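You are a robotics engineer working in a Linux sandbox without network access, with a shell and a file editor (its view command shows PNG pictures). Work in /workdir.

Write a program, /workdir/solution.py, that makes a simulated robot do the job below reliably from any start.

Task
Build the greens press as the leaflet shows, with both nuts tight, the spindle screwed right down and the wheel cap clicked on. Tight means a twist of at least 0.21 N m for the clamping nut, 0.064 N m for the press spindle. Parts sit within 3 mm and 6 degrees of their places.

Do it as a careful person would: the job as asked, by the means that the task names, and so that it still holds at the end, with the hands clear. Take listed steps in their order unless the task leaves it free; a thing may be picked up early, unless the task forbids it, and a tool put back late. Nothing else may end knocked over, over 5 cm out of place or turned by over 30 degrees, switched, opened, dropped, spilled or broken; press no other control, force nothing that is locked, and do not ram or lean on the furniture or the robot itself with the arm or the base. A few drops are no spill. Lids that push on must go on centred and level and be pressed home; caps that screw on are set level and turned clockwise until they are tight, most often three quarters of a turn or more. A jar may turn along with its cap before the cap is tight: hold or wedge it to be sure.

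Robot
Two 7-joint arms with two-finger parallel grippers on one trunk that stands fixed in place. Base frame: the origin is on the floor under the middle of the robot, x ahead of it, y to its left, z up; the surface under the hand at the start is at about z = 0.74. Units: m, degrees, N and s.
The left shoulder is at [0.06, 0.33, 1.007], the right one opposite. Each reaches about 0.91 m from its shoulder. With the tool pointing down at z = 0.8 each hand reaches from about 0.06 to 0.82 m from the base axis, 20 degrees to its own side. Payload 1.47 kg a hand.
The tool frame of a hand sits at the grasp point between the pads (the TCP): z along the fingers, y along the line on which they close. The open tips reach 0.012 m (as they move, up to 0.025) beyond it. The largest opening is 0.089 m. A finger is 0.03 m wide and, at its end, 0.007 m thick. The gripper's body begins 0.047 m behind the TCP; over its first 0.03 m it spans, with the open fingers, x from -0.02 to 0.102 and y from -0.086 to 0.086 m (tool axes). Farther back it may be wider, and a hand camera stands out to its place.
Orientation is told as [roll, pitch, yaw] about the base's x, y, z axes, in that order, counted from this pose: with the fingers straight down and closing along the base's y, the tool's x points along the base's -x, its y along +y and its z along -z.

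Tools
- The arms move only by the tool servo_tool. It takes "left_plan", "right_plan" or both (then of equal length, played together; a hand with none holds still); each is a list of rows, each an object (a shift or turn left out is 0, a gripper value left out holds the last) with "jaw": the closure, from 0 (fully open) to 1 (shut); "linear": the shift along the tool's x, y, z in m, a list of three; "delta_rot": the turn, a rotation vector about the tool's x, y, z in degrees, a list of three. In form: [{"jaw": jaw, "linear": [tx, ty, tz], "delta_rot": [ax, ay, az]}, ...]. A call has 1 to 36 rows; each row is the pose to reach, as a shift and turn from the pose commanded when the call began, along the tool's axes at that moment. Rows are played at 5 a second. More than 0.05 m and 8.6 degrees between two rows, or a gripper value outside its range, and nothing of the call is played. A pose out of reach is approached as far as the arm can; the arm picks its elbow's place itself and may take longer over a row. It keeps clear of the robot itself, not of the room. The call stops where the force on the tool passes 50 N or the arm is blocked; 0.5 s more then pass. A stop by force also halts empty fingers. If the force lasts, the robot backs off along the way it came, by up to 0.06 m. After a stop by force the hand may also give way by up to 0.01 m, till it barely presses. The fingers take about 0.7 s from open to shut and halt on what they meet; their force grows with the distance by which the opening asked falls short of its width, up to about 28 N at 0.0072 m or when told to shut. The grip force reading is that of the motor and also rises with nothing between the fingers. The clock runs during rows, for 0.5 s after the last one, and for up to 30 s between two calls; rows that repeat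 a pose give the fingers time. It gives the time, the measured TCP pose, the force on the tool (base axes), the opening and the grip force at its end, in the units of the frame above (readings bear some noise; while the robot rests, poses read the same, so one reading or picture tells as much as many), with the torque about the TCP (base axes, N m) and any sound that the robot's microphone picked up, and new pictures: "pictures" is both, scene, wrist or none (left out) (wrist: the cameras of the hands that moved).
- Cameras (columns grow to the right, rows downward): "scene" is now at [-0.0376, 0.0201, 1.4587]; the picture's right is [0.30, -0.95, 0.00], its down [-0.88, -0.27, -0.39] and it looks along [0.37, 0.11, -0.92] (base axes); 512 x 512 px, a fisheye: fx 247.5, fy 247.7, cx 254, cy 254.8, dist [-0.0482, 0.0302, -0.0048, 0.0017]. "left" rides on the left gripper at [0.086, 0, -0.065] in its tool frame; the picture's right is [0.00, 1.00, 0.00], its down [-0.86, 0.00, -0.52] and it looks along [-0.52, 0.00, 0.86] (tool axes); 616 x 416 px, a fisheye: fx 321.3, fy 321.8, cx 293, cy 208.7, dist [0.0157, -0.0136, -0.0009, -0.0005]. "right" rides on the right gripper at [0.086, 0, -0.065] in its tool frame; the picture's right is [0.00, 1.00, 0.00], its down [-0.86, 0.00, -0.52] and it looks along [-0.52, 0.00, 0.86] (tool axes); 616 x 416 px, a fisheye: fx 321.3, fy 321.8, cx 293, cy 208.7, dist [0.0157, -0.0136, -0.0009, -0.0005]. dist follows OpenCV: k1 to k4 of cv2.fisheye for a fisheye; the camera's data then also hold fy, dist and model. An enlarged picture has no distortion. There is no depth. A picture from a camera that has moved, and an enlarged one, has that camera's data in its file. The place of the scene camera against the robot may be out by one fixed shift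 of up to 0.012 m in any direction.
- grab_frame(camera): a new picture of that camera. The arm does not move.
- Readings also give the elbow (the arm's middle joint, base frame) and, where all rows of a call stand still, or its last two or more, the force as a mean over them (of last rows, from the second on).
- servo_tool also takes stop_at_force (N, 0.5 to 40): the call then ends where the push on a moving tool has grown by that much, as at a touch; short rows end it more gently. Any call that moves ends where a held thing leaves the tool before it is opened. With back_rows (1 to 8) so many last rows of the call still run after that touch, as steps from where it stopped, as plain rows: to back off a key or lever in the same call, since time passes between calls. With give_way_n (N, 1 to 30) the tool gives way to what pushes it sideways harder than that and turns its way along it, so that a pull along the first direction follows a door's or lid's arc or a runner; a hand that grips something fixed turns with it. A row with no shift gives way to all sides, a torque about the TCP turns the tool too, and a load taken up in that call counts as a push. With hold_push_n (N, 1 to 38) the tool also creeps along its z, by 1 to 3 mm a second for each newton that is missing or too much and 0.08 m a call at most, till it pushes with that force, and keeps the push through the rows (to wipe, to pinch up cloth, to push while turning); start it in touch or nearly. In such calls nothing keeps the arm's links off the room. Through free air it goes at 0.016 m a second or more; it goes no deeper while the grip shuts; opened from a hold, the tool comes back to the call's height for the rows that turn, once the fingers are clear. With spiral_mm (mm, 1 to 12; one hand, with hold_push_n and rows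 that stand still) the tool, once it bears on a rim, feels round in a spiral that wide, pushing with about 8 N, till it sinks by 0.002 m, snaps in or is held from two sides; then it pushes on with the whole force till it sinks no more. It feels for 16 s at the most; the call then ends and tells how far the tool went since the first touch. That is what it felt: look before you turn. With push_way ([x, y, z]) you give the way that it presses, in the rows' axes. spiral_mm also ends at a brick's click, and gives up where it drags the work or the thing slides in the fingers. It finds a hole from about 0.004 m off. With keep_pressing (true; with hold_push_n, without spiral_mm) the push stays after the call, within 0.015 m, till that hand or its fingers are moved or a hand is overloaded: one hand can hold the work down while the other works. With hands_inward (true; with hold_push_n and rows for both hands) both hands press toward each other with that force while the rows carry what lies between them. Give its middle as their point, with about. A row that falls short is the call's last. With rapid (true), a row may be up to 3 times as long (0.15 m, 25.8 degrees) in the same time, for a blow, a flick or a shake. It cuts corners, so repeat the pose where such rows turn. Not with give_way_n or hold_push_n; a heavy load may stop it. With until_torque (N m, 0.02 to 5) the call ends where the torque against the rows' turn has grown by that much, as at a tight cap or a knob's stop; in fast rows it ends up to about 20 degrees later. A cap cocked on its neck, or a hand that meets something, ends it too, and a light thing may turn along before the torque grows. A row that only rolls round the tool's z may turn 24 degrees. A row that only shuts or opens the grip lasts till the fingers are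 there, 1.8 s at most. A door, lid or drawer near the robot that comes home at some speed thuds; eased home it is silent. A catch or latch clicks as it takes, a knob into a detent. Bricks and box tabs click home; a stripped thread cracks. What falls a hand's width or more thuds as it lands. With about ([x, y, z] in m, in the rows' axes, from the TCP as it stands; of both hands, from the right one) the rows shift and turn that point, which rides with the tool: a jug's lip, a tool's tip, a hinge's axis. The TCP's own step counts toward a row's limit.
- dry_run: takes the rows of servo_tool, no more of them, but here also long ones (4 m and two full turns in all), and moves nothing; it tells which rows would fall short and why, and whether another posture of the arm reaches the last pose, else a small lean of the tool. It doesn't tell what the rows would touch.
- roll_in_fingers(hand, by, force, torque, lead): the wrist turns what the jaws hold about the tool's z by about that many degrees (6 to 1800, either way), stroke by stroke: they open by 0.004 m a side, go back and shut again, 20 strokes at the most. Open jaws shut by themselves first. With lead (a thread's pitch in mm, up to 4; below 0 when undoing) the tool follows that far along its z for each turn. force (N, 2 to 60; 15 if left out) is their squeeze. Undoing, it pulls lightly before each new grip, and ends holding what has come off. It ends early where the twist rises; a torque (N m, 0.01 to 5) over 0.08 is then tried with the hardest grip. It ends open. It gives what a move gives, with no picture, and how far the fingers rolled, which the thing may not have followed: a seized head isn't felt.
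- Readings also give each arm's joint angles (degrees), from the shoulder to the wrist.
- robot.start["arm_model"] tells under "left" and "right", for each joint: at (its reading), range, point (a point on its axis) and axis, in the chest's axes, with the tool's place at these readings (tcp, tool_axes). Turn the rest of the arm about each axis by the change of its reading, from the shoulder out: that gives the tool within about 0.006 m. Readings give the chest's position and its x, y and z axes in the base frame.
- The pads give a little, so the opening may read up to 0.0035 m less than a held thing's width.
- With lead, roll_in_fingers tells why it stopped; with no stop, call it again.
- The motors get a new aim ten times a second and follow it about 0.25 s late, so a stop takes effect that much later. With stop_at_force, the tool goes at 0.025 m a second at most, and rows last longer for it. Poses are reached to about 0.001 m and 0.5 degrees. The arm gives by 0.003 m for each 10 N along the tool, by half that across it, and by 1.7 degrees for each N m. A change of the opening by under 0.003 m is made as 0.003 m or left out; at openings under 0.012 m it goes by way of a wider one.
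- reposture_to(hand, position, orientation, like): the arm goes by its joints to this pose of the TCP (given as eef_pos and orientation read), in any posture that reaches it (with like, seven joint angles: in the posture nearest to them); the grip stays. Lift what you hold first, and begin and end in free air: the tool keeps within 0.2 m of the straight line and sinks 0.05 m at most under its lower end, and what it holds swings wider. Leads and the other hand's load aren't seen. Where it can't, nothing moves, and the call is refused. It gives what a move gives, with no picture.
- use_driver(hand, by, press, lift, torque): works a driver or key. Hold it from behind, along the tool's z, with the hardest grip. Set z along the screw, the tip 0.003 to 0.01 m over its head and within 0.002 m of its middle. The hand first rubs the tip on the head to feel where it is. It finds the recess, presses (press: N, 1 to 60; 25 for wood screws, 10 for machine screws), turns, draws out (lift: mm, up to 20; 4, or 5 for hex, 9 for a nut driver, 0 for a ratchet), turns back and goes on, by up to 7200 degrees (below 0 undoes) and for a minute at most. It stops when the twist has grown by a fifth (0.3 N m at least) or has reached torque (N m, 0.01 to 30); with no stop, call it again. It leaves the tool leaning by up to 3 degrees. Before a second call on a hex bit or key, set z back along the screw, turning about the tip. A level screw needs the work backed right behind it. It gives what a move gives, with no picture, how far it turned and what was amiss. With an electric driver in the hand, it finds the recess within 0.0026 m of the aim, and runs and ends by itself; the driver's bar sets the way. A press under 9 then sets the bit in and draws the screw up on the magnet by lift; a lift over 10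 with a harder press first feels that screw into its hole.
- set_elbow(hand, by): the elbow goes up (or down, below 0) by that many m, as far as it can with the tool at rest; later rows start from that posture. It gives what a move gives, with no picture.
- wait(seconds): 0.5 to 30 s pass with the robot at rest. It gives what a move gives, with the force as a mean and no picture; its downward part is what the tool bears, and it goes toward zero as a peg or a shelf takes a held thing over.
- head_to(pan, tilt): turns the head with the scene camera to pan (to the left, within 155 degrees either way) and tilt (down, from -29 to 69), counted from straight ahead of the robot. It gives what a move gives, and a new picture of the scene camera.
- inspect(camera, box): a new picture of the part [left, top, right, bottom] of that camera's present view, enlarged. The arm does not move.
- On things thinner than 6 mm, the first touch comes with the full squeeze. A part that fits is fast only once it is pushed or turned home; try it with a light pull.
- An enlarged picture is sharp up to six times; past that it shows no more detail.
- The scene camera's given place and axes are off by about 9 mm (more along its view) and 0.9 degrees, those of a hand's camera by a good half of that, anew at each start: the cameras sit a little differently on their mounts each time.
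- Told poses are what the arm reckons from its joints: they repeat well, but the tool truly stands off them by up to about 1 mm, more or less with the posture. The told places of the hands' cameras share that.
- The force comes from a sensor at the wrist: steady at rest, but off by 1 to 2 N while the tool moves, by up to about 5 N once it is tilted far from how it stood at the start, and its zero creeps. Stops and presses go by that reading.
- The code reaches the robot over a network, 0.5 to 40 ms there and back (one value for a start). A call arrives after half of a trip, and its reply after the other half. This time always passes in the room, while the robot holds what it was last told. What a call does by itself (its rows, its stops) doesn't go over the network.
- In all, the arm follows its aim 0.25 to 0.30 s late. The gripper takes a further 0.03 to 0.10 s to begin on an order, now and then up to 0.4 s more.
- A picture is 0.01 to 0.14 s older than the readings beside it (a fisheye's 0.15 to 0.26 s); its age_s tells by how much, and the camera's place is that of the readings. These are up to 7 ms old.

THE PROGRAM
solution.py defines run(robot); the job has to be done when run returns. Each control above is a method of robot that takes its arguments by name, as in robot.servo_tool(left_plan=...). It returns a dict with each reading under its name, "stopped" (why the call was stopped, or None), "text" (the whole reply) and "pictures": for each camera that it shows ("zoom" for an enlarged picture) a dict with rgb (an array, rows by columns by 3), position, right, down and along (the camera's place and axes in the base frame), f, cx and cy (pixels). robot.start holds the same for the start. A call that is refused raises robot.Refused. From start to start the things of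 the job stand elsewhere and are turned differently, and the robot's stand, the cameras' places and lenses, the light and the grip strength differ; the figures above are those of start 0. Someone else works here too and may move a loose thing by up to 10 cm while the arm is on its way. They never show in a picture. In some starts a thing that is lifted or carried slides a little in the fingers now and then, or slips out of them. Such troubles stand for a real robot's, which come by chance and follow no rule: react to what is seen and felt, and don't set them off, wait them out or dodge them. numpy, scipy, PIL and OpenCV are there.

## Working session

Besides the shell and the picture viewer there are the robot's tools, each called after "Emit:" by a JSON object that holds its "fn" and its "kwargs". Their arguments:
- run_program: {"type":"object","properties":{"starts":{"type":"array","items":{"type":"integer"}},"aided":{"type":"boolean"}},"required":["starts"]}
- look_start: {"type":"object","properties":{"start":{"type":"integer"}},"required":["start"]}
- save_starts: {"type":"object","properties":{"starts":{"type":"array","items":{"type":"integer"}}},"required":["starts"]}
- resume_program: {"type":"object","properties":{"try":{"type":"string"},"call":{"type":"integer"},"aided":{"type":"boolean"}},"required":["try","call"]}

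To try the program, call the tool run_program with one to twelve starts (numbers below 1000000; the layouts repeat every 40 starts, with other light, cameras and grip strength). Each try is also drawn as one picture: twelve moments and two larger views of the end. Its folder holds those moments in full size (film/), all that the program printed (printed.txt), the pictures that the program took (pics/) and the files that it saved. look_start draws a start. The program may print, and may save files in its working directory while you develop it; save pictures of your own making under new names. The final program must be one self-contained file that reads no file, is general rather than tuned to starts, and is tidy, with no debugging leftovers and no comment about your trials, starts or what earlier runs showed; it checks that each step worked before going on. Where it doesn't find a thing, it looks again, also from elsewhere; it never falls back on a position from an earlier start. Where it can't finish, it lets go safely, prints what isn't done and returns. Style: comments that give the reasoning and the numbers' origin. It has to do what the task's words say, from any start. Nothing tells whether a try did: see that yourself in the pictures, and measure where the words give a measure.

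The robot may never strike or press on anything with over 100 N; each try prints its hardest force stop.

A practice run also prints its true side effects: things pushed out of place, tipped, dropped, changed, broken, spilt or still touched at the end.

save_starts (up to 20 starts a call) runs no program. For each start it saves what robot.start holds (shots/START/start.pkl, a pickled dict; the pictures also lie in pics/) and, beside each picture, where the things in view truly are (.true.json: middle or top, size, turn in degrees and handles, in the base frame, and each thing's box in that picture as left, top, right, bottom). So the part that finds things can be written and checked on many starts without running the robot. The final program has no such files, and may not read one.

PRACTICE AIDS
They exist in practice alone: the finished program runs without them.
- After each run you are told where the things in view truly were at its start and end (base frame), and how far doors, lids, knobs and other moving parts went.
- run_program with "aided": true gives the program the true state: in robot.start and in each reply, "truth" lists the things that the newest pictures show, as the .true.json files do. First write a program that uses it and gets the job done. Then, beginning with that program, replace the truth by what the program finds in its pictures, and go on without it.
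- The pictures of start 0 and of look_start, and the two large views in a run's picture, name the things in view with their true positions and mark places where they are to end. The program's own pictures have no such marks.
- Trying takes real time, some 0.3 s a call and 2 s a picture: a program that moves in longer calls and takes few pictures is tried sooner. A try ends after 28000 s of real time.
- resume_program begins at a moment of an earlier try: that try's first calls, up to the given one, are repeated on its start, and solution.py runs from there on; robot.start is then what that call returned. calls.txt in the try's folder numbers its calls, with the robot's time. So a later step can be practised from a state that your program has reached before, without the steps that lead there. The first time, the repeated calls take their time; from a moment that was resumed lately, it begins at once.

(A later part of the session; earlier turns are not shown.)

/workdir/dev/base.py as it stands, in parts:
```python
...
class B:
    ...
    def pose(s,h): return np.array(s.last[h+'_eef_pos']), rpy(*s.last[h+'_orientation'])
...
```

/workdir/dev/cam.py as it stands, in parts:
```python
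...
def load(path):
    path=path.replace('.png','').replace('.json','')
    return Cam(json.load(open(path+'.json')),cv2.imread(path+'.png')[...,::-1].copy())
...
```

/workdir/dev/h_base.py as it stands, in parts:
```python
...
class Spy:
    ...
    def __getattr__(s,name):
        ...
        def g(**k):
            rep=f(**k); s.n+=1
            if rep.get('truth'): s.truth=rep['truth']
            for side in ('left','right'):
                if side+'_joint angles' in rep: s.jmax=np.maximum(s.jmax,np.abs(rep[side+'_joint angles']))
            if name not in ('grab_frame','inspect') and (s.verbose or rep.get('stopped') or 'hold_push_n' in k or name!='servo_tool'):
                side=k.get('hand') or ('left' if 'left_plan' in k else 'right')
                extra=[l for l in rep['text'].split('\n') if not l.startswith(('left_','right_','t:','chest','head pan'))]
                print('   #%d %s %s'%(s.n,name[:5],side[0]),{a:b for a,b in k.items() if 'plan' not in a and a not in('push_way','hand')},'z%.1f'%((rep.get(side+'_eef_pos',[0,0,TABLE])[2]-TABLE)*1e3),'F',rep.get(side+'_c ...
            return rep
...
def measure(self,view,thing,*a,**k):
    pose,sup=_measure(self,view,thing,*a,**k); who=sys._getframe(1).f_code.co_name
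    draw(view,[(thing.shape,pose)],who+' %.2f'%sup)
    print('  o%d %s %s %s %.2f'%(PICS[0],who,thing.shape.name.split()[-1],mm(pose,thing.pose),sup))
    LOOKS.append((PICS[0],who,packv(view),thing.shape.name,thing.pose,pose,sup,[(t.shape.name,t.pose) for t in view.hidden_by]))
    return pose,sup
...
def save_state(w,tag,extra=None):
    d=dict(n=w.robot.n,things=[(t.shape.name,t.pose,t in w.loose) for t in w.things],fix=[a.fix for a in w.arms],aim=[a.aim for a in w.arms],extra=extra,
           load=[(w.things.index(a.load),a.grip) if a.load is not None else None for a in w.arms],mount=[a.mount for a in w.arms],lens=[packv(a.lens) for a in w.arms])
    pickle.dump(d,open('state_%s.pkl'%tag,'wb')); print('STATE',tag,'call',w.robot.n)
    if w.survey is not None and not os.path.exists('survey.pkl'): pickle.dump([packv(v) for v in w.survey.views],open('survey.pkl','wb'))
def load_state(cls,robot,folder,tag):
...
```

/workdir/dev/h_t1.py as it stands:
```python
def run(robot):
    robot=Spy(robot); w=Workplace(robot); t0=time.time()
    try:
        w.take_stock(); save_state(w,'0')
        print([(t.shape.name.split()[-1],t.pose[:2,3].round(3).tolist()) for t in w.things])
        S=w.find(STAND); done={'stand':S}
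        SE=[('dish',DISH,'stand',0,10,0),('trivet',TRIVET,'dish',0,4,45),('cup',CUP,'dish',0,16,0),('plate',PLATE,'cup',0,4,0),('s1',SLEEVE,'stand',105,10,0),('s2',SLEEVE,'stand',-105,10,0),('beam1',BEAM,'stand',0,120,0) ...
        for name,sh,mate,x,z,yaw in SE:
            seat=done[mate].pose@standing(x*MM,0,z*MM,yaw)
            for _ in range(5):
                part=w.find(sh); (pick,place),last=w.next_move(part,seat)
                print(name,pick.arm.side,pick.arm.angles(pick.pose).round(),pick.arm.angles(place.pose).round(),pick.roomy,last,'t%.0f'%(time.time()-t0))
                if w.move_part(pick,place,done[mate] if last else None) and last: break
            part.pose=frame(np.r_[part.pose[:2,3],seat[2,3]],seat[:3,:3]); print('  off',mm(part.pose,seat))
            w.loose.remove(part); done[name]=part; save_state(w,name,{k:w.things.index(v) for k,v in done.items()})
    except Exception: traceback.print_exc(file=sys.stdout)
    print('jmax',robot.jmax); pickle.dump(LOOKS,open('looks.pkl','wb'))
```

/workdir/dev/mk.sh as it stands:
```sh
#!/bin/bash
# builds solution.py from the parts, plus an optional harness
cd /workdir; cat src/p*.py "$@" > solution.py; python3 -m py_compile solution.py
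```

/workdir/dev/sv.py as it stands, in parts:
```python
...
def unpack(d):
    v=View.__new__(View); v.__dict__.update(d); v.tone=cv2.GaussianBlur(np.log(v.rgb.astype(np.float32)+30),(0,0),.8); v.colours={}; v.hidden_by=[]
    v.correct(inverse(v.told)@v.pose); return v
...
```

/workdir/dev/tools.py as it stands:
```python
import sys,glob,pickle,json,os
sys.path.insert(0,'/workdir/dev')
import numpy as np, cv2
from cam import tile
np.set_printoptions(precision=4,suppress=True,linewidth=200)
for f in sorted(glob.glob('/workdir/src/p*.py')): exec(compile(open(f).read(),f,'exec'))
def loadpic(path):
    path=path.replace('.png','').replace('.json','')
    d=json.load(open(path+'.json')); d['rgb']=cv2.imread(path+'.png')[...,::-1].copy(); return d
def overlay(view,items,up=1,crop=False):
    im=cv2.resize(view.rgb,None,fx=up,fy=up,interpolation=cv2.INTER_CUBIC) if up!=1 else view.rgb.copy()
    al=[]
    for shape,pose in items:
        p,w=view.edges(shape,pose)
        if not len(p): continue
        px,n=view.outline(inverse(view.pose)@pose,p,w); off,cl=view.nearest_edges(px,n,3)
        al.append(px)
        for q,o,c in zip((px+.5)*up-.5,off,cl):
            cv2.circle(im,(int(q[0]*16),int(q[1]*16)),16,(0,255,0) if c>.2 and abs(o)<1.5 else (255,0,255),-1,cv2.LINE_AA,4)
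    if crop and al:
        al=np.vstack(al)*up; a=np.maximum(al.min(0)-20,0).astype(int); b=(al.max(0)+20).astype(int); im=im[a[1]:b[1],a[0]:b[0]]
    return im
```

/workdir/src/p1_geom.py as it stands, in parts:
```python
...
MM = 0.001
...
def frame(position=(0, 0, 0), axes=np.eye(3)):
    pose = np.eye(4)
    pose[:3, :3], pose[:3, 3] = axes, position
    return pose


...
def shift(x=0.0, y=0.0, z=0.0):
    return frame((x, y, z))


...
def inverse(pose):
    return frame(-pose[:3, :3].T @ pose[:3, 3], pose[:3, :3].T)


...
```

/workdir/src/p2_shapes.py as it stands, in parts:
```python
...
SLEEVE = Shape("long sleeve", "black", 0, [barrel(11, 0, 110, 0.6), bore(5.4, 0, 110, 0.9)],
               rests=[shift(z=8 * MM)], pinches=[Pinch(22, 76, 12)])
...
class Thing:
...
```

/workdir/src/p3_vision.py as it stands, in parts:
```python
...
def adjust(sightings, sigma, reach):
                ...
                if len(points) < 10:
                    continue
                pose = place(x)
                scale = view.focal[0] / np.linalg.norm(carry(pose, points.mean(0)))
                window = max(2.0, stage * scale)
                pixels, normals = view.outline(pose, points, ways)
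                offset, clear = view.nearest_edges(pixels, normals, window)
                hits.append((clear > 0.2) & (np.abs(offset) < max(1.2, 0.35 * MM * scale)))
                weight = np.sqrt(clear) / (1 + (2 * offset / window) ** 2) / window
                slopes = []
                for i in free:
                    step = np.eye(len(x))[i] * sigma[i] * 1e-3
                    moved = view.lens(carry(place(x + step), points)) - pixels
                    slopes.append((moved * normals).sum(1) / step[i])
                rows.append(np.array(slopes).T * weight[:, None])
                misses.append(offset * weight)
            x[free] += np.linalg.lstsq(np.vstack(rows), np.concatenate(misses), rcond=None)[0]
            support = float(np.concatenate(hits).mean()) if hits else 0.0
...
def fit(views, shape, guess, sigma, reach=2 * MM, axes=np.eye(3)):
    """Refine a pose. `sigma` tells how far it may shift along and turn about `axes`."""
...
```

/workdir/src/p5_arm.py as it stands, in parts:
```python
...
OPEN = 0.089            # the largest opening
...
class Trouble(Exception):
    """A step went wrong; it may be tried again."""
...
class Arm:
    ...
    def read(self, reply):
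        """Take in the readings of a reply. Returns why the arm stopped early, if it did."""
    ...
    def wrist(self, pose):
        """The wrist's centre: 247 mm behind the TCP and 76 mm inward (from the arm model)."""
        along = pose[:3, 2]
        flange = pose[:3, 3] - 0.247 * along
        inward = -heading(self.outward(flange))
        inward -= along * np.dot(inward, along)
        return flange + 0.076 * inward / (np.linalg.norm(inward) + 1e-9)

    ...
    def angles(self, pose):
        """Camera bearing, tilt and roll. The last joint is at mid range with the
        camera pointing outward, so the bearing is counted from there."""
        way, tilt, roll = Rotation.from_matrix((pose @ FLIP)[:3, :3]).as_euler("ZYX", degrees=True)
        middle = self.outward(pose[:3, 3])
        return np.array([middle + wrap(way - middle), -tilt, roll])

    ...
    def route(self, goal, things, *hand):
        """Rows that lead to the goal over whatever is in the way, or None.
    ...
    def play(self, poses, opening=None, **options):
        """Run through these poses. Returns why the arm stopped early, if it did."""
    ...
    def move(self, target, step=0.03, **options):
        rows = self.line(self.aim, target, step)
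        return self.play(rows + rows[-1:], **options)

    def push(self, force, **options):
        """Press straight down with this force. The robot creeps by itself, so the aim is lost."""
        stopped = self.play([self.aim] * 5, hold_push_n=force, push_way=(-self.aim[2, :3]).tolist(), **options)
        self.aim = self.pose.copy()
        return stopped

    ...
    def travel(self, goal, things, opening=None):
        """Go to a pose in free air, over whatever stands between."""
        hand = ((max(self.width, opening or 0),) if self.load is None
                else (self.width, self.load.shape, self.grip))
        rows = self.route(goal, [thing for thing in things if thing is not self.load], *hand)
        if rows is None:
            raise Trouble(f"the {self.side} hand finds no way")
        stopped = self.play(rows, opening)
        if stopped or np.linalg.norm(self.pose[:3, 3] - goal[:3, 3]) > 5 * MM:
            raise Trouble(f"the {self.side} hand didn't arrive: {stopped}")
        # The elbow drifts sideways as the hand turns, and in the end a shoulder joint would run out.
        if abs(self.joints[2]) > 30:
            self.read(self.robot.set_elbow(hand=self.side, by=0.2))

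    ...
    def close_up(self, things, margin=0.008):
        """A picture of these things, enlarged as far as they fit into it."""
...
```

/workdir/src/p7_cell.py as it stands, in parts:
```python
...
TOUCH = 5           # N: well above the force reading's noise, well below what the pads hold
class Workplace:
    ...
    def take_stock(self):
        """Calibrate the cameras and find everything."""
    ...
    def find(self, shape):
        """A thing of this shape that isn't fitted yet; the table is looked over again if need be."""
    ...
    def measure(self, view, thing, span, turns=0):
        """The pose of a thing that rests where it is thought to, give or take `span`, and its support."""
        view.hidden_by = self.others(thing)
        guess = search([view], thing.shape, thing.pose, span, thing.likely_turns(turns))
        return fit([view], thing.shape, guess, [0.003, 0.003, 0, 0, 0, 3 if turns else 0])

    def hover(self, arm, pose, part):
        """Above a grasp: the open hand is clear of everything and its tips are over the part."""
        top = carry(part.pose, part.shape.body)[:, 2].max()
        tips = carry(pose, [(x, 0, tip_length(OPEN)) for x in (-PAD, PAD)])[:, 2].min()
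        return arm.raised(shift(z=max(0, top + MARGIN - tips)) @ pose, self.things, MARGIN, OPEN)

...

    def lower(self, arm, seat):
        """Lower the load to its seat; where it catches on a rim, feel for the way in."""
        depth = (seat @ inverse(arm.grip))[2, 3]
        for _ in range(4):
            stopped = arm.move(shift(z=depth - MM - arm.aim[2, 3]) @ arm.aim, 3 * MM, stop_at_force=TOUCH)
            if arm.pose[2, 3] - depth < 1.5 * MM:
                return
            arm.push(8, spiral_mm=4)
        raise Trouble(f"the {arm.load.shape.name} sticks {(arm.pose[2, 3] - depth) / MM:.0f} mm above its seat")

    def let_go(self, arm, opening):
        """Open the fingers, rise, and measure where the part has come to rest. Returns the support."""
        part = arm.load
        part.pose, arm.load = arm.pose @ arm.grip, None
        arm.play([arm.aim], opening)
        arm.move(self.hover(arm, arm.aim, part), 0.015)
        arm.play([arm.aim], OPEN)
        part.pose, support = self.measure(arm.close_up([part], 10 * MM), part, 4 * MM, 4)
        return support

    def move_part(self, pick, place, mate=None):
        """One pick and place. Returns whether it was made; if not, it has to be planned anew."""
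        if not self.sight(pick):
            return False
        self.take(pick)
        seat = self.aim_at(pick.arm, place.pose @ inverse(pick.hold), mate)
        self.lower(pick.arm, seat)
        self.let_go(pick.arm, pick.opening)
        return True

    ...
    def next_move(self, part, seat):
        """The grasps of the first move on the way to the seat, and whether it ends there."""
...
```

Emit:
{"fn": "run_program", "kwargs": {"starts": [46]}}

```text
start 46: the program ran to its end; ended at 311 s after 127 calls; force stops 0; side effects: none; picture: runs/016_start46/film.png
truly, at the start (base frame, m): press stand middle [0.682, 0.154, 0.83], turned -91.0 degrees; drip dish middle [0.682, 0.382, 0.754], turned -91.0 degrees; cross trivet middle [0.624, 0.605, 0.746], turned 138.0 degrees; strainer cup middle [0.483, 0.39, 0.77], turned -92.0 degrees; press plate middle [0.699, -0.075, 0.777], turned -89.0 degrees; long sleeve middle [0.831, 0.548, 0.803], turned -81.0 degrees; cross beam middle [0.434, 0.162, 0.746], turned -91.0 degrees; short spacer middle [0.63, -0.285, 0.748], turned 53.0 degrees; thick washer middle [0.49, -0.206, 0.744], turned -123.0 degrees; long sleeve middle [0.84, 0.493, 0.803], turned -81.0 degrees; cross beam middle [0.553, 0.17, 0.746], turned -92.0 degrees; short spacer middle [0.434, -0.296, 0.748], turned -59.0 degrees; thick washer middle [0.427, -0.227, 0.744], turned 102.0 degrees; square bush middle [0.805, -0.297, 0.753], turned 21.0 degrees; hand wheel middle [0.553, -0.101, 0.749], turned -94.0 degrees; clamping nut middle [0.566, -0.204, 0.748], turned 94.0 degrees
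truly, at the end (base frame, m): press stand middle [0.682, 0.154, 0.83], turned -91.0 degrees; drip dish middle [0.683, 0.154, 0.764], turned 162.0 degrees; cross trivet middle [0.686, 0.153, 0.76], turned 44.0 degrees; strainer cup middle [0.683, 0.154, 0.796], turned 177.0 degrees; press plate middle [0.683, 0.155, 0.807], turned -75.0 degrees; long sleeve middle [0.831, 0.548, 0.803], turned -81.0 degrees; cross beam middle [0.434, 0.162, 0.746], turned -91.0 degrees; short spacer middle [0.63, -0.285, 0.748], turned 53.0 degrees; thick washer middle [0.49, -0.206, 0.744], turned -123.0 degrees; long sleeve middle [0.684, 0.258, 0.805], turned -121.0 degrees; cross beam middle [0.553, 0.17, 0.746], turned -92.0 degrees; short spacer middle [0.434, -0.296, 0.748], turned -59.0 degrees; thick washer middle [0.427, -0.227, 0.744], turned 102.0 degrees; square bush middle [0.805, -0.297, 0.753], turned 21.0 degrees; hand wheel middle [0.553, -0.101, 0.749], turned -94.0 degrees; clamping nut middle [0.566, -0.204, 0.748], turned 94.0 degrees
0. -0. -0.] [-91.  -0.  -0.] True True t222
  o9 sight cup [-0.4 -1.2 0.0|0.0 0.0 0.0] 0.59
  o10 feel_load cup [-2.2 -0.1 0.0|-0.0 -0.0 -0.0] 0.56
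    load [0.1 1.0 -1.5|0.1 0.2 0.0] 0.8012048192771084 w4.3
  o11 aim_at dish [-0.6 0.5 0.0|0.0 0.0 0.0] 0.80
  o12 let_go cup [-0.4 -0.4 0.0|-0.0 -0.0 -0.1] 0.77
  off [-0.5 0.4 0.0|0.0 0.0 0.0]
STATE cup call 95
plate left [-30.  20.  -0.] [-16.  20.  -0.] True True t245
  o13 sight plate [-1.7 -1.6 0.0|0.0 0.0 0.0] 0.61
  o14 feel_load plate [0.6 0.1 0.0|0.0 0.0 -0.0] 0.79
    load [0.6 0.1 -0.6|0.2 0.3 0.0] 0.872 w23.5
  o15 aim_at cup [0.6 1.2 0.0|0.0 0.0 0.0] 0.78
  o16 let_go plate [-0.1 0.3 0.0|-0.0 -0.0 -0.1] 0.83
  off [0.7 0.7 0.0|0.0 0.0 0.0]
STATE plate call 109
s1 left [16. 30. -0.] [-31.  30.  -0.] True True t268
  o17 sight sleeve [0.3 -1.4 0.0|0.0 0.0 -0.0] 0.93
  o18 feel_load sleeve [0.3 0.4 0.0|-0.0 0.0 -0.1] 0.83
    load [0.7 0.6 -0.1|0.4 -0.4 0.0] 0.9435483870967742 w21.6
  o19 aim_at stand [1.5 -1.3 0.0|0.0 0.0 0.0] 0.85
   #120 servo l {'stop_at_force': 5} z121.4 F [-1.2, -0.3, -0.4] w 0.0216 left joints allow a turn about the tool's z of: [180.0, -250.0] | stopped in row 30 (left hand): the force on the tool changed by as much as was asked; the commanded pose now lies on the row's line, as far along as the tool got 
   #121 servo l {'hold_push_n': 8, 'spiral_mm': 4} z114.2 F [14.0, 6.8, 4.9] w 0.0216 left joints allow a turn about the tool's z of: [190.0, -250.0] | the left tool went since the first touch: [-0.0017, -0.0004, -0.0004] 
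  o20 let_go sleeve [0.2 -0.4 0.0|-0.0 0.0 -1.2] 0.61
  off [1.6 -2.1 0.0|0.0 0.0 0.0]
STATE s1 call 126
s2 left [16. 30. -0.] [-46.  30.  -0.] True True t332
Traceback (most recent call last):
  File "solution.py", line 1320, in run
    if w.move_part(pick,place,done[mate] if last else None) and last: break
       ~~~~~~~~~~~^^^^^^^^^^^^^^^^^^^^^^^^^^^^^^^^^^^^^^^^^
  File "solution.py", line 1206, in move_part
    if not self.sight(pick):
           ~~~~~~~~~~^^^^^^
  File "solution.py", line 1119, in sight
    self.go(arm, self.hover(arm, grasp.pose, part), OPEN)
    ~~~~~~~^^^^^^^^^^^^^^^^^^^^^^^^^^^^^^^^^^^^^^^^^^^^^^
  File "solution.py", line 1009, in go
    arm.travel(pose, self.things, opening)
    ~~~~~~~~~~^^^^^^^^^^^^^^^^^^^^^^^^^^^^
  File "solution.py", line 876, in travel
    raise Trouble(f"the {self.side} hand didn't arrive: {stopped}")
<run_path>.Trouble: the left hand didn't arrive: None
jmax [ 72.   54.5  47.7 138.2  36.  101.  151.3]
```

```bash
cd /workdir; cat runs/016_start46/printed.txt | cut -c1-260 | head -120
```

```text
  cal hand wheel [-0.0018  0.001   0.0074  0.4182 -0.2721  0.3086] [-1.2 0.3 0.0|0.0 0.0 -0.2] 0.88
   #17 set_e l {'by': 0.2} z339.6 F [0.2, -0.2, 0.2] w 0.0888 left hand out of reach, approached as far as the arm can: row 1 [-23.6, -27.1, -12.0, 131.0, 9.8, 56.0, -39.0]
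   #31 set_e l {'by': 0.2} z230.3 F [0.1, -0.1, 0.0] w 0.0888 left hand out of reach, approached as far as the arm can: row 1 [62.0, 25.0, -22.8, 85.3, 9.9, 71.5, 106.2]
  cal hand wheel [ 0.0028 -0.0084  0.0106  0.099  -0.2097  0.0348] [4.7 5.4 0.0|0.0 0.0 -0.5] 0.92
  cal hand wheel [-0.0001 -0.0003 -0.0001  0.0394 -0.1187  0.1587] [-2.0 -2.0 0.0|0.0 0.0 0.6] 0.92
   #41 set_e l {'by': 0.2} z359.9 F [0.0, -0.2, -0.3] w 0.0888 left hand out of reach, approached as far as the arm can: row 1 [-24.9, -25.4, -10.8, 119.1, -4.6, 85.8, 5.8]
   #43 set_e r {'by': 0.2} z109.7 F [-0.2, 0.0, -0.7] w 0.0888 right hand out of reach, approached as far as the arm can: row 1 [-2.6, 18.8, 30.6, 116.4, -12.9, 47.9, 120.2]
   #46 set_e r {'by': 0.2} z110.0 F [-0.1, 0.4, 0.2] w 0.0888 right hand out of reach, approached as far as the arm can: row 1 [8.6, 22.5, 18.0, 108.8, -9.0, 50.0, 6.0]
   #49 set_e r {'by': 0.2} z109.6 F [-0.2, 0.0, -0.1] w 0.0888 right hand out of reach, approached as far as the arm can: row 1 [-9.0, 19.6, 34.8, 116.4, -15.0, 48.1, -100.5]
  cal hand wheel [-0.     -0.0013  0.0004 -0.3007  0.1201 -0.351 ] [-0.2 -0.2 0.0|0.0 0.0 -0.2] 0.97
STATE 0 call 50
[('beam', [0.435, 0.163]), ('beam', [0.554, 0.171]), ('wheel', [0.552, -0.101]), ('stand', [0.683, 0.155]), ('dish', [0.683, 0.382]), ('plate', [0.701, -0.073]), ('cup', [0.485, 0.39]), ('trivet', [0.625, 0.606]), ('leaflet', [0.852, 0.043]), ('sleeve', [0.84,
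dish left [30. -0. -0.] [-76.  -0.  -0.] True True t160
  o1 sight dish [-0.1 0.2 0.0|0.0 0.0 0.0] 0.50
  o2 feel_load dish [0.0 -1.9 0.0|0.0 -0.0 -0.0] 0.70
    load [0.0 -1.9 0.0|0.0 -0.0 -0.0] 0.7006369426751592 w4.1
  o3 aim_at stand [-0.4 -1.0 0.0|0.0 0.0 0.0] 0.74
  o4 let_go dish [0.3 0.0 0.0|0.0 -0.0 0.0] 0.61
  off [0.7 -1.2 0.0|0.0 0.0 0.0]
STATE dish call 67
trivet left [48. -0. -0.] [-46.  -0.  -0.] True True t196
  o5 sight trivet [-0.6 0.3 0.0|0.0 0.0 0.1] 0.57
  o6 feel_load trivet [-1.3 0.9 0.0|-0.0 0.0 -0.2] 0.68
    load [-2.0 1.7 -1.4|0.0 -0.2 -0.4] 0.7755102040816326 w12.0
  o7 aim_at dish [0.2 0.3 0.0|0.0 0.0 0.0] 0.82
  o8 let_go trivet [1.3 -0.9 0.0|0.0 -0.0 0.0] 0.70
  off [2.3 -0.8 0.0|0.0 0.0 0.0]
STATE trivet call 81
cup left [-0. -0. -0.] [-91.  -0.  -0.] True True t222
  o9 sight cup [-0.4 -1.2 0.0|0.0 0.0 0.0] 0.59
  o10 feel_load cup [-2.2 -0.1 0.0|-0.0 -0.0 -0.0] 0.56
    load [0.1 1.0 -1.5|0.1 0.2 0.0] 0.8012048192771084 w4.3
  o11 aim_at dish [-0.6 0.5 0.0|0.0 0.0 0.0] 0.80
  o12 let_go cup [-0.4 -0.4 0.0|-0.0 -0.0 -0.1] 0.77
  off [-0.5 0.4 0.0|0.0 0.0 0.0]
STATE cup call 95
plate left [-30.  20.  -0.] [-16.  20.  -0.] True True t245
  o13 sight plate [-1.7 -1.6 0.0|0.0 0.0 0.0] 0.61
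  o14 feel_load plate [0.6 0.1 0.0|0.0 0.0 -0.0] 0.79
    load [0.6 0.1 -0.6|0.2 0.3 0.0] 0.872 w23.5
  o15 aim_at cup [0.6 1.2 0.0|0.0 0.0 0.0] 0.78
  o16 let_go plate [-0.1 0.3 0.0|-0.0 -0.0 -0.1] 0.83
  off [0.7 0.7 0.0|0.0 0.0 0.0]
STATE plate call 109
s1 left [16. 30. -0.] [-31.  30.  -0.] True True t268
  o17 sight sleeve [0.3 -1.4 0.0|0.0 0.0 -0.0] 0.93
  o18 feel_load sleeve [0.3 0.4 0.0|-0.0 0.0 -0.1] 0.83
    load [0.7 0.6 -0.1|0.4 -0.4 0.0] 0.9435483870967742 w21.6
  o19 aim_at stand [1.5 -1.3 0.0|0.0 0.0 0.0] 0.85
   #120 servo l {'stop_at_force': 5} z121.4 F [-1.2, -0.3, -0.4] w 0.0216 left joints allow a turn about the tool's z of: [180.0, -250.0] | stopped in row 30 (left hand): the force on the tool changed by as much as was asked; the commanded pose now lies on the
   #121 servo l {'hold_push_n': 8, 'spiral_mm': 4} z114.2 F [14.0, 6.8, 4.9] w 0.0216 left joints allow a turn about the tool's z of: [190.0, -250.0] | the left tool went since the first touch: [-0.0017, -0.0004, -0.0004] 
  o20 let_go sleeve [0.2 -0.4 0.0|-0.0 0.0 -1.2] 0.61
  off [1.6 -2.1 0.0|0.0 0.0 0.0]
STATE s1 call 126
s2 left [16. 30. -0.] [-46.  30.  -0.] True True t332
Traceback (most recent call last):
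  File "solution.py", line 1320, in run
    if w.move_part(pick,place,done[mate] if last else None) and last: break
       ~~~~~~~~~~~^^^^^^^^^^^^^^^^^^^^^^^^^^^^^^^^^^^^^^^^^
  File "solution.py", line 1206, in move_part
    if not self.sight(pick):
           ~~~~~~~~~~^^^^^^
  File "solution.py", line 1119, in sight
    self.go(arm, self.hover(arm, grasp.pose, part), OPEN)
    ~~~~~~~^^^^^^^^^^^^^^^^^^^^^^^^^^^^^^^^^^^^^^^^^^^^^^
  File "solution.py", line 1009, in go
    arm.travel(pose, self.things, opening)
    ~~~~~~~~~~^^^^^^^^^^^^^^^^^^^^^^^^^^^^
  File "solution.py", line 876, in travel
    raise Trouble(f"the {self.side} hand didn't arrive: {stopped}")
<run_path>.Trouble: the left hand didn't arrive: None
jmax [ 72.   54.5  47.7 138.2  36.  101.  151.3]
```

```bash
cd /workdir; cat > dev/ov.py <<'E'
import sys,glob,cv2,numpy as np
d=glob.glob('/workdir/runs/%s*'%sys.argv[1])[0]; ids=[int(a) for a in sys.argv[2:]]
ims=[cv2.imread('%s/o%03d.jpg'%(d,i)) for i in ids]; n=min(4,len(ims)); H=420 if len(ims)>2 else 600
ims=[cv2.resize(i,None,fx=H/max(i.shape[:2]),fy=H/max(i.shape[:2]),interpolation=cv2.INTER_AREA) for i in ims]
ims=[np.pad(i,((0,H-i.shape[0]),(0,H-i.shape[1]),(0,0))) for i in ims]
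while len(ims)%n: ims.append(ims[0]*0)
cv2.imwrite('/tmp/v.png',np.vstack([np.hstack(ims[i:i+n]) for i in range(0,len(ims),n)]))
E
python3 dev/ov.py 016 1 2 3 5 6 9 10 13 14 17 18 19; tail -3 runs/016_start46/calls.txt
```

```text
125 307.5 s servo_tool
126 307.5 s inspect
127 311.4 s servo_tool
```

View /tmp/v.png

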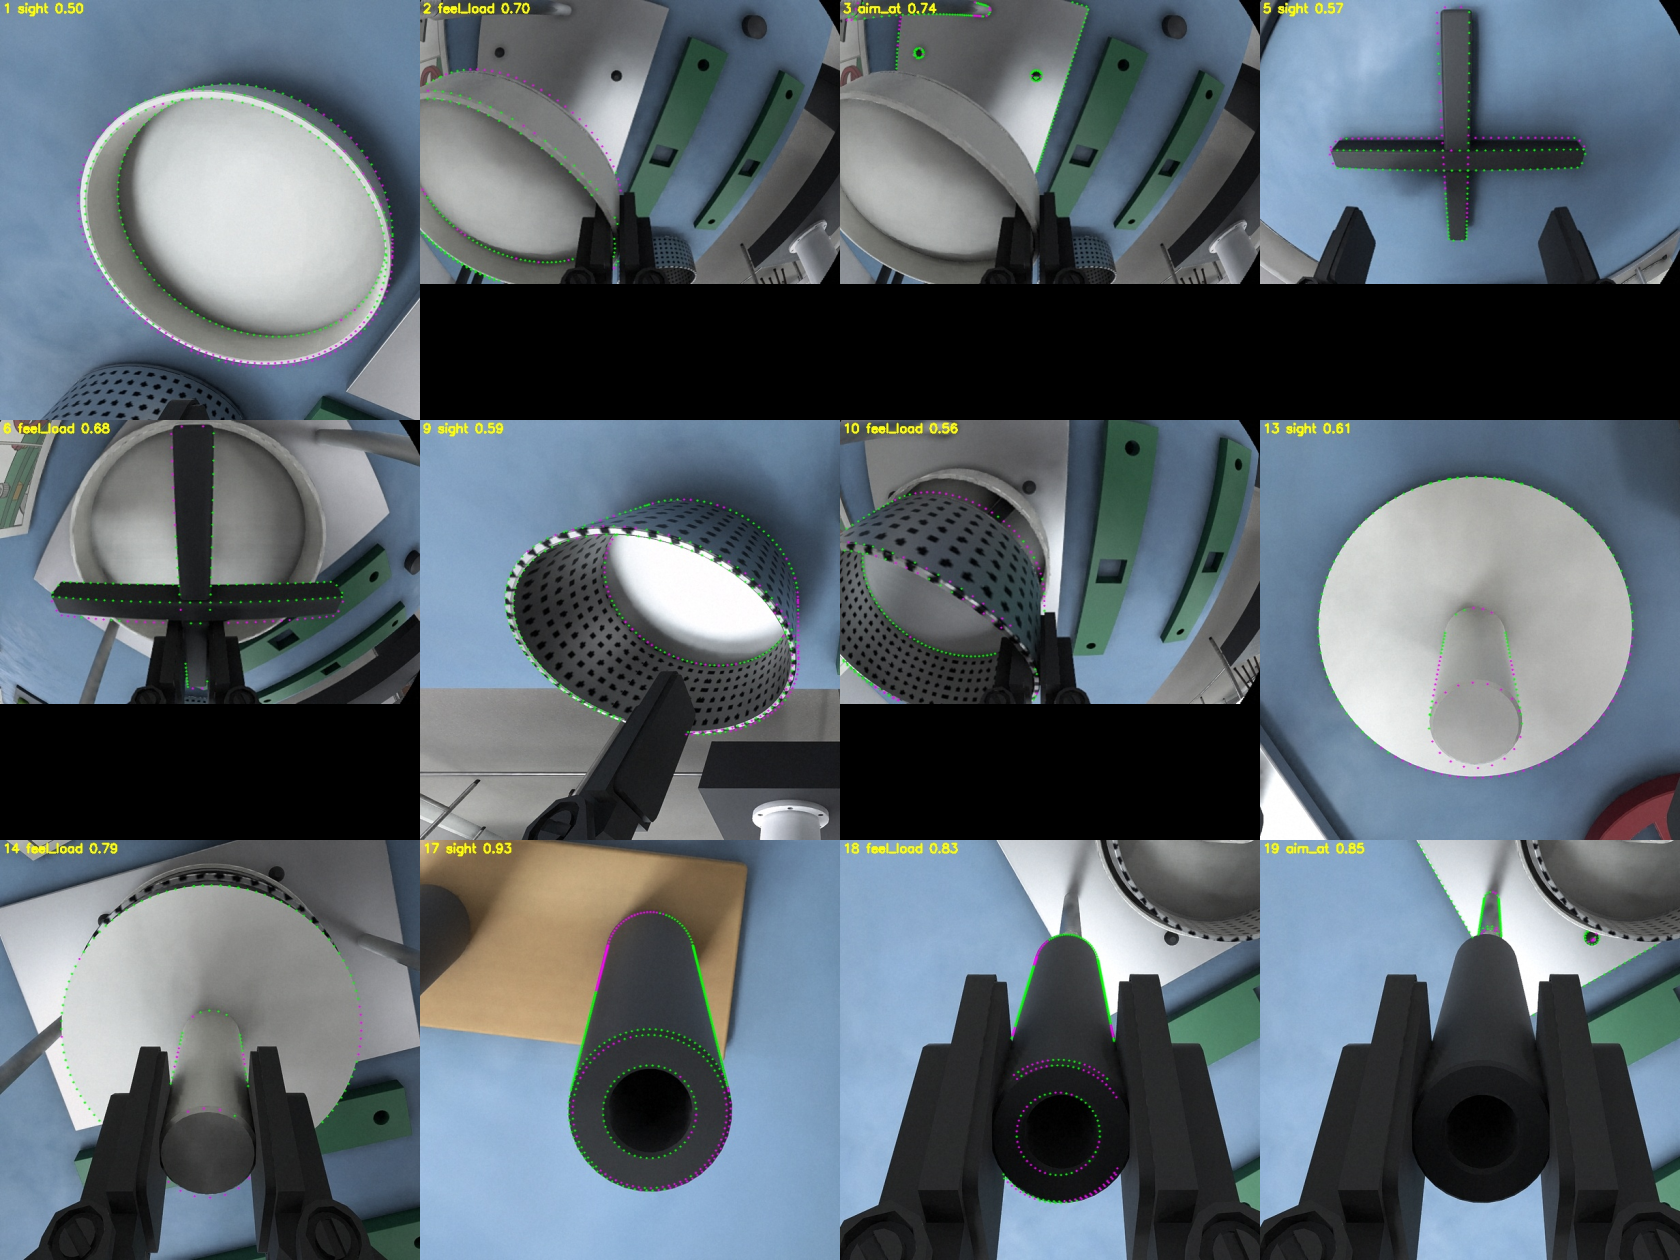

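```bash
cd /workdir; cat >> dev/sv.py <<'E'
SHAPES={v.name:v for v in list(globals().values()) if isinstance(v,Shape)}
def looks(run):
    out=[]
    for i,who,v,name,p0,p,sup,hid in pickle.load(open(glob.glob(f'/workdir/runs/{run}*/looks.pkl')[0],'rb')):
        v=unpack(v); v.hidden_by=[Thing(SHAPES[n],q) for n,q in hid]; out.append((i,who,v,SHAPES[name],p0,p,sup))
    return out
def mm(a,b):
    d=np.r_[(a[:3,3]-b[:3,3])*1e3,Rotation.from_matrix(a[:3,:3]@b[:3,:3].T).as_rotvec(degrees=True)]
    return '[%.1f %.1f %.1f|%.1f %.1f %.1f]'%tuple(d)
E
cat > /tmp/t.py <<'E'
exec(open('/workdir/dev/sv.py').read())
for i,who,v,sh,p0,p,sup in looks('016'):
    q,s=fit([v],sh,p,[.003,.003,.003,0,0,2 if sh.period else 0],2*MM); r,s2=fit([v],sh,q,[.003,.003,.003,1,1,2 if sh.period else 0],1*MM)
    print(i,who,sh.name,'%.2f'%sup,mm(q,p),'%.2f'%s,mm(r,p),'%.2f'%s2,'dist %.0f'%(1e3*np.linalg.norm(v.pose[:3,3]-p[:3,3])))
E
python3 /tmp/t.py; sed -n 32,40p runs/016_start46/calls.txt
```

```text
1 sight drip dish 0.50 [-0.4 0.7 -1.4|0.0 0.0 0.0] 0.79 [-0.7 0.7 -2.1|0.7 0.4 0.0] 0.81 dist 225
2 feel_load drip dish 0.70 [0.0 0.0 -0.1|0.0 0.0 0.0] 0.71 [-0.3 0.6 -0.4|0.3 0.5 0.0] 0.72 dist 141
3 aim_at press stand 0.74 [0.3 -0.0 -1.4|0.0 0.0 -0.5] 0.83 [0.3 -0.2 -1.5|-0.1 -0.0 -0.5] 0.82 dist 235
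4 let_go drip dish 0.61 [-0.1 0.2 -1.1|0.0 0.0 0.0] 0.86 [-0.1 0.1 -1.0|-0.2 0.0 0.0] 0.83 dist 227
5 sight cross trivet 0.57 [-0.6 -1.5 -1.9|0.0 0.0 -0.4] 0.72 [-0.7 -1.6 -2.1|0.2 0.2 -0.5] 0.72 dist 117
6 feel_load cross trivet 0.68 [-0.7 0.7 -1.3|0.0 0.0 -0.0] 0.77 [-0.7 0.8 -1.4|0.1 -0.1 -0.1] 0.78 dist 101
7 aim_at drip dish 0.82 [0.0 0.0 -0.2|0.0 0.0 0.0] 0.81 [-0.0 0.0 0.1|-0.3 -0.4 -0.0] 0.83 dist 143
8 let_go cross trivet 0.70 [-0.3 0.3 -0.6|0.0 -0.0 0.0] 0.72 [-0.3 0.3 -0.6|0.0 -0.0 -0.0] 0.71 dist 127
9 sight strainer cup 0.59 [-0.3 1.1 -0.8|0.0 0.0 0.0] 0.73 [-0.3 1.2 -0.8|0.1 -0.1 -0.0] 0.75 dist 181
10 feel_load strainer cup 0.56 [0.9 0.2 -0.6|0.0 0.0 0.0] 0.57 [1.7 0.6 -1.2|0.0 -0.2 -0.0] 0.60 dist 153
11 aim_at drip dish 0.80 [0.0 0.0 -1.6|0.0 0.0 0.0] 0.89 [0.1 0.0 -1.8|-0.1 -0.2 0.0] 0.91 dist 193
12 let_go strainer cup 0.77 [-0.0 0.0 0.1|0.0 0.0 0.0] 0.78 [-0.1 -0.1 0.1|-0.1 0.0 0.0] 0.80 dist 182
13 sight press plate 0.61 [0.1 0.1 -0.9|0.0 0.0 0.0] 0.86 [0.1 0.0 -1.0|0.2 0.2 0.0] 0.90 dist 198
14 feel_load press plate 0.79 [0.0 0.0 -0.5|0.0 0.0 0.0] 0.80 [0.0 0.0 -0.6|0.2 0.3 -0.0] 0.86 dist 164
15 aim_at strainer cup 0.78 [0.0 -0.0 -0.8|0.0 0.0 0.0] 0.79 [0.0 0.1 -1.1|0.1 0.0 -0.0] 0.78 dist 240
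16 let_go press plate 0.83 [0.0 0.0 0.2|0.0 0.0 0.0] 0.83 [0.0 -0.0 0.2|0.3 -0.0 0.0] 0.87 dist 227
17 sight long sleeve 0.93 [0.3 0.1 1.0|0.0 0.0 0.0] 0.93 [0.4 0.4 0.9|0.2 -0.1 -0.0] 0.93 dist 241
18 feel_load long sleeve 0.83 [0.1 -0.1 0.3|0.0 0.0 0.0] 0.84 [0.4 0.3 -0.1|0.4 -0.4 0.0] 0.94 dist 199
19 aim_at press stand 0.85 [-0.4 0.2 -1.7|0.0 0.0 0.0] 0.83 [-0.4 0.3 -1.4|0.0 -0.3 -0.2] 0.84 dist 408
20 let_go long sleeve 0.61 [-0.2 0.2 -0.5|0.0 0.0 0.0] 0.62 [-1.8 0.3 0.1|0.0 1.2 0.0] 0.99 dist 241
32 68.4 s inspect
33 103.0 s servo_tool
34 105.4 s servo_tool
35 105.4 s inspect
36 109.0 s servo_tool
37 109.1 s inspect
38 112.7 s servo_tool
39 112.7 s inspect
40 119.1 s servo_tool
```

```bash
cd /workdir; python3 dev/ov.py 016 20 19; grep "#12[01]" runs/016_start46/printed.txt
```

```text
   #120 servo l {'stop_at_force': 5} z121.4 F [-1.2, -0.3, -0.4] w 0.0216 left joints allow a turn about the tool's z of: [180.0, -250.0] | stopped in row 30 (left hand): the force on the tool changed by as much as was asked; the commanded pose now lies on the row's line, as far along as the tool got 
   #121 servo l {'hold_push_n': 8, 'spiral_mm': 4} z114.2 F [14.0, 6.8, 4.9] w 0.0216 left joints allow a turn about the tool's z of: [190.0, -250.0] | the left tool went since the first touch: [-0.0017, -0.0004, -0.0004] 
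```

View /tmp/v.png

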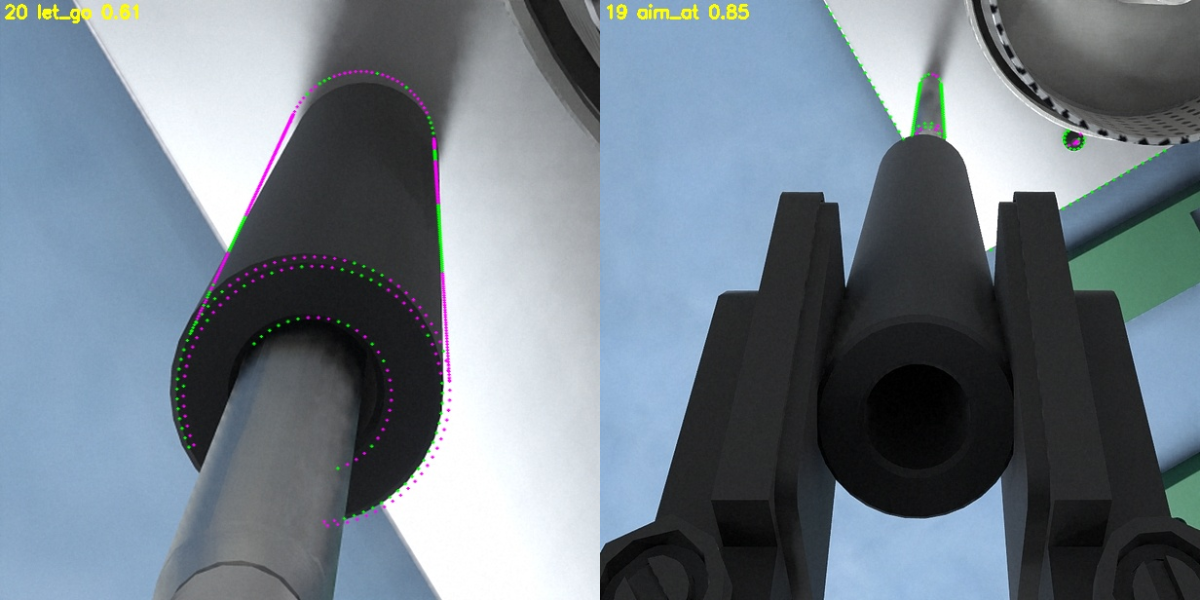

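```bash
cd /workdir; python3 - <<'E'
p='/workdir/src/p3_vision.py'; s=open(p).read()
s=s.replace('''                weight = np.sqrt(clear) / (1 + (2 * offset / window) ** 2) / window
''','''                # Errors along an edge go together: a picture counts as 16 points, each good
                # to a third of the window.
                weight = (np.sqrt(clear * 16 / len(points)) * 3 / window) / (1 + (2 * offset / window) ** 2)
''')
open(p,'w').write(s)
p='/workdir/src/p7_cell.py'; s=open(p).read()
s=s.replace('''        return fit([view], thing.shape, guess, [0.003, 0.003, 0, 0, 0, 3 if turns else 0])''',
'''        # The camera's own height is known only to a millimetre.
        pose, support = fit([view], thing.shape, guess, [0.003, 0.003, 0.001, 0, 0, 3 if turns else 0])
        return shift(z=guess[2, 3] - pose[2, 3]) @ pose, support''')
a=s.index('    def lower(self'); b=s.index('    def move_part')
s=s[:a]+'''    def lower(self, arm, seat):
        """Lower the load to its seat; where it catches on a rim, feel for the way in."""
        depth = (seat @ inverse(arm.grip))[2, 3]
        free = arm.force
        for _ in range(8):
            before = arm.pose[2, 3]
            arm.move(shift(z=depth - MM - arm.aim[2, 3]) @ arm.aim, 3 * MM, stop_at_force=TOUCH)
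            if arm.pose[2, 3] - depth < 1.5 * MM:
                return
            if before - arm.pose[2, 3] < 1.5 * MM:
                arm.push(8, spiral_mm=4)
            # The arm gives by 0.15 mm a newton across the tool; going that way ends the rubbing.
            arm.aim_by((arm.force - free) * (0.15 * MM, 0.15 * MM, 0))
        raise Trouble(f"the {arm.load.shape.name} sticks {(arm.pose[2, 3] - depth) / MM:.0f} mm above its seat")

    def let_go(self, arm, seat, opening):
        """Open the fingers, rise, and measure where the part has come to rest. Returns the support."""
        part, arm.load = arm.load, None
        part.pose = frame(np.r_[(arm.pose @ arm.grip)[:2, 3], seat[2, 3]], seat[:3, :3])
        arm.play([arm.aim], opening)
        arm.move(self.hover(arm, arm.aim, part), 0.015)
        arm.play([arm.aim], OPEN)
        part.pose, support = self.measure(arm.close_up([part], 10 * MM), part, 4 * MM, 4)
        return support

'''+s[b:]
s=s.replace("self.let_go(pick.arm, pick.opening)","self.let_go(pick.arm, seat, pick.opening)")
s=s.replace("arm.aim_by((arm.force - free) * (0.15 * MM, 0.15 * MM, 0))","arm.move(shift(*(arm.force - free)[:2] * 0.15 * MM) @ arm.aim)")
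open(p,'w').write(s)
p='/workdir/src/p5_arm.py'; s=open(p).read()
s=s.replace("abs(self.joints[2]) > 30","abs(self.joints[2]) > 40")
open(p,'w').write(s)
p='/workdir/dev/h_base.py'; s=open(p).read()
s=s.replace("(s.verbose or rep.get('stopped') or","(s.verbose or rep.get('stopped') or 'reach' in rep['text'] or")
s=s.replace("'chest','head pan'))]","'chest','head pan','left joints allow','right joints allow'))]")
s=s.replace("""' | '.join(extra)[:330],rep.get(side+'_joint angles') if name in('set_elbow','reposture_to') else '')""","""' | '.join(extra).replace('the commanded pose now lies on the row\\'s line, as far along as the tool got','').replace('the force on the tool changed by as much as was asked','FORCE').replace('hand out of reach, approached as far as the arm can','SHORT')[:330],rep.get(side+'_joint angles') if 'reach' in rep['text'] else '')""")
open(p,'w').write(s)
p='/workdir/dev/h_t1.py'; s=open(p).read()
s=s.replace("""robot=Spy(robot); w=Workplace(robot); t0=time.time()""","""robot=Spy(robot); t0=time.time()""")
s=s.replace("""        w.take_stock(); save_state(w,'0')
""","""        if RESUME: w,ex=load_state(Workplace,robot,*RESUME)
        else: w=Workplace(robot); w.take_stock(); save_state(w,'0'); ex=None
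""")
s=s.replace("""done={'stand':S}""","""done={'stand':S} if not ex else {k:w.things[i] for k,i in ex.items()}""")
s=s.replace("""            seat=done[mate]""","""            if name in done: continue
            seat=done[mate]""")
s=s.replace("        print([(t.shape.name.split()[-1],t.pose[:2,3].round(3).tolist()) for t in w.things])\n","")
s="RESUME=('016_start46','s1')\n"+s
open(p,'w').write(s)
E
dev/mk.sh dev/h_base.py dev/h_t1.py
```

```text
(no output)
```

Emit:
{"fn": "resume_program", "kwargs": {"try": "016_start46", "call": 126}}

```text
start 46: the program ran to its end; ended at 312 s after 1 calls; force stops 0; side effects: none; picture: runs/017_start46/film.png
truly, at the start (base frame, m): press stand middle [0.682, 0.154, 0.83], turned -91.0 degrees; drip dish middle [0.682, 0.382, 0.754], turned -91.0 degrees; cross trivet middle [0.624, 0.605, 0.746], turned 138.0 degrees; strainer cup middle [0.483, 0.39, 0.77], turned -92.0 degrees; press plate middle [0.699, -0.075, 0.777], turned -89.0 degrees; long sleeve middle [0.831, 0.548, 0.803], turned -81.0 degrees; cross beam middle [0.434, 0.162, 0.746], turned -91.0 degrees; short spacer middle [0.63, -0.285, 0.748], turned 53.0 degrees; thick washer middle [0.49, -0.206, 0.744], turned -123.0 degrees; long sleeve middle [0.84, 0.493, 0.803], turned -81.0 degrees; cross beam middle [0.553, 0.17, 0.746], turned -92.0 degrees; short spacer middle [0.434, -0.296, 0.748], turned -59.0 degrees; thick washer middle [0.427, -0.227, 0.744], turned 102.0 degrees; square bush middle [0.805, -0.297, 0.753], turned 21.0 degrees; hand wheel middle [0.553, -0.101, 0.749], turned -94.0 degrees; clamping nut middle [0.566, -0.204, 0.748], turned 94.0 degrees
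truly, at the end (base frame, m): press stand middle [0.682, 0.154, 0.83], turned -91.0 degrees; drip dish middle [0.683, 0.154, 0.764], turned 162.0 degrees; cross trivet middle [0.686, 0.153, 0.76], turned 44.0 degrees; strainer cup middle [0.683, 0.154, 0.796], turned 177.0 degrees; press plate middle [0.683, 0.155, 0.807], turned -75.0 degrees; long sleeve middle [0.831, 0.548, 0.803], turned -81.0 degrees; cross beam middle [0.434, 0.162, 0.746], turned -91.0 degrees; short spacer middle [0.63, -0.285, 0.748], turned 53.0 degrees; thick washer middle [0.49, -0.206, 0.744], turned -123.0 degrees; long sleeve middle [0.684, 0.258, 0.805], turned -121.0 degrees; cross beam middle [0.553, 0.17, 0.746], turned -92.0 degrees; short spacer middle [0.434, -0.296, 0.748], turned -59.0 degrees; thick washer middle [0.427, -0.227, 0.744], turned 102.0 degrees; square bush middle [0.805, -0.297, 0.753], turned 21.0 degrees; hand wheel middle [0.553, -0.101, 0.749], turned -94.0 degrees; clamping nut middle [0.566, -0.204, 0.748], turned 94.0 degrees
s2 left [16. 30. -0.] [-46.  30.  -0.] True True t1
Traceback (most recent call last):
  File "solution.py", line 1331, in run
    if w.move_part(pick,place,done[mate] if last else None) and last: break
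       ~~~~~~~~~~~^^^^^^^^^^^^^^^^^^^^^^^^^^^^^^^^^^^^^^^^^
  File "solution.py", line 1215, in move_part
    if not self.sight(pick):
           ~~~~~~~~~~^^^^^^
  File "solution.py", line 1123, in sight
    self.go(arm, self.hover(arm, grasp.pose, part), OPEN)
    ~~~~~~~^^^^^^^^^^^^^^^^^^^^^^^^^^^^^^^^^^^^^^^^^^^^^^
  File "solution.py", line 1011, in go
    arm.travel(pose, self.things, opening)
    ~~~~~~~~~~^^^^^^^^^^^^^^^^^^^^^^^^^^^^
  File "solution.py", line 878, in travel
    raise Trouble(f"the {self.side} hand didn't arrive: {stopped}")
<run_path>.Trouble: the left hand didn't arrive: None
jmax [ 51.8  52.1   9.5 119.2   4.3  85.7   3.5]
```

```bash
cd /workdir; cat > dev/h_t2.py <<'E'
def run(robot):
    robot=Spy(robot); w,ex=load_state(Workplace,robot,'016_start46','s1'); L=w.arms[1]
    part=w.find(SLEEVE); (pick,place),last=w.next_move(part,w.things[ex['stand']].pose@shift(-.105,0,.01))
    goal=w.hover(L,pick.pose,part); rows=L.route(goal,w.things,OPEN)
    for r in rows: print(r[:3,3],L.angles(r).round(1),round(np.linalg.norm(L.wrist(r)-L.shoulder),3))
    L.play(rows); print(L.reply['text'][-400:]); print(mm(L.pose,goal),L.joints)
    for i in range(2): L.read(robot.wait(seconds=.5)); print(mm(L.pose,goal),L.joints)
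E
dev/mk.sh dev/h_base.py dev/h_t2.py
```

```text
(no output)
```

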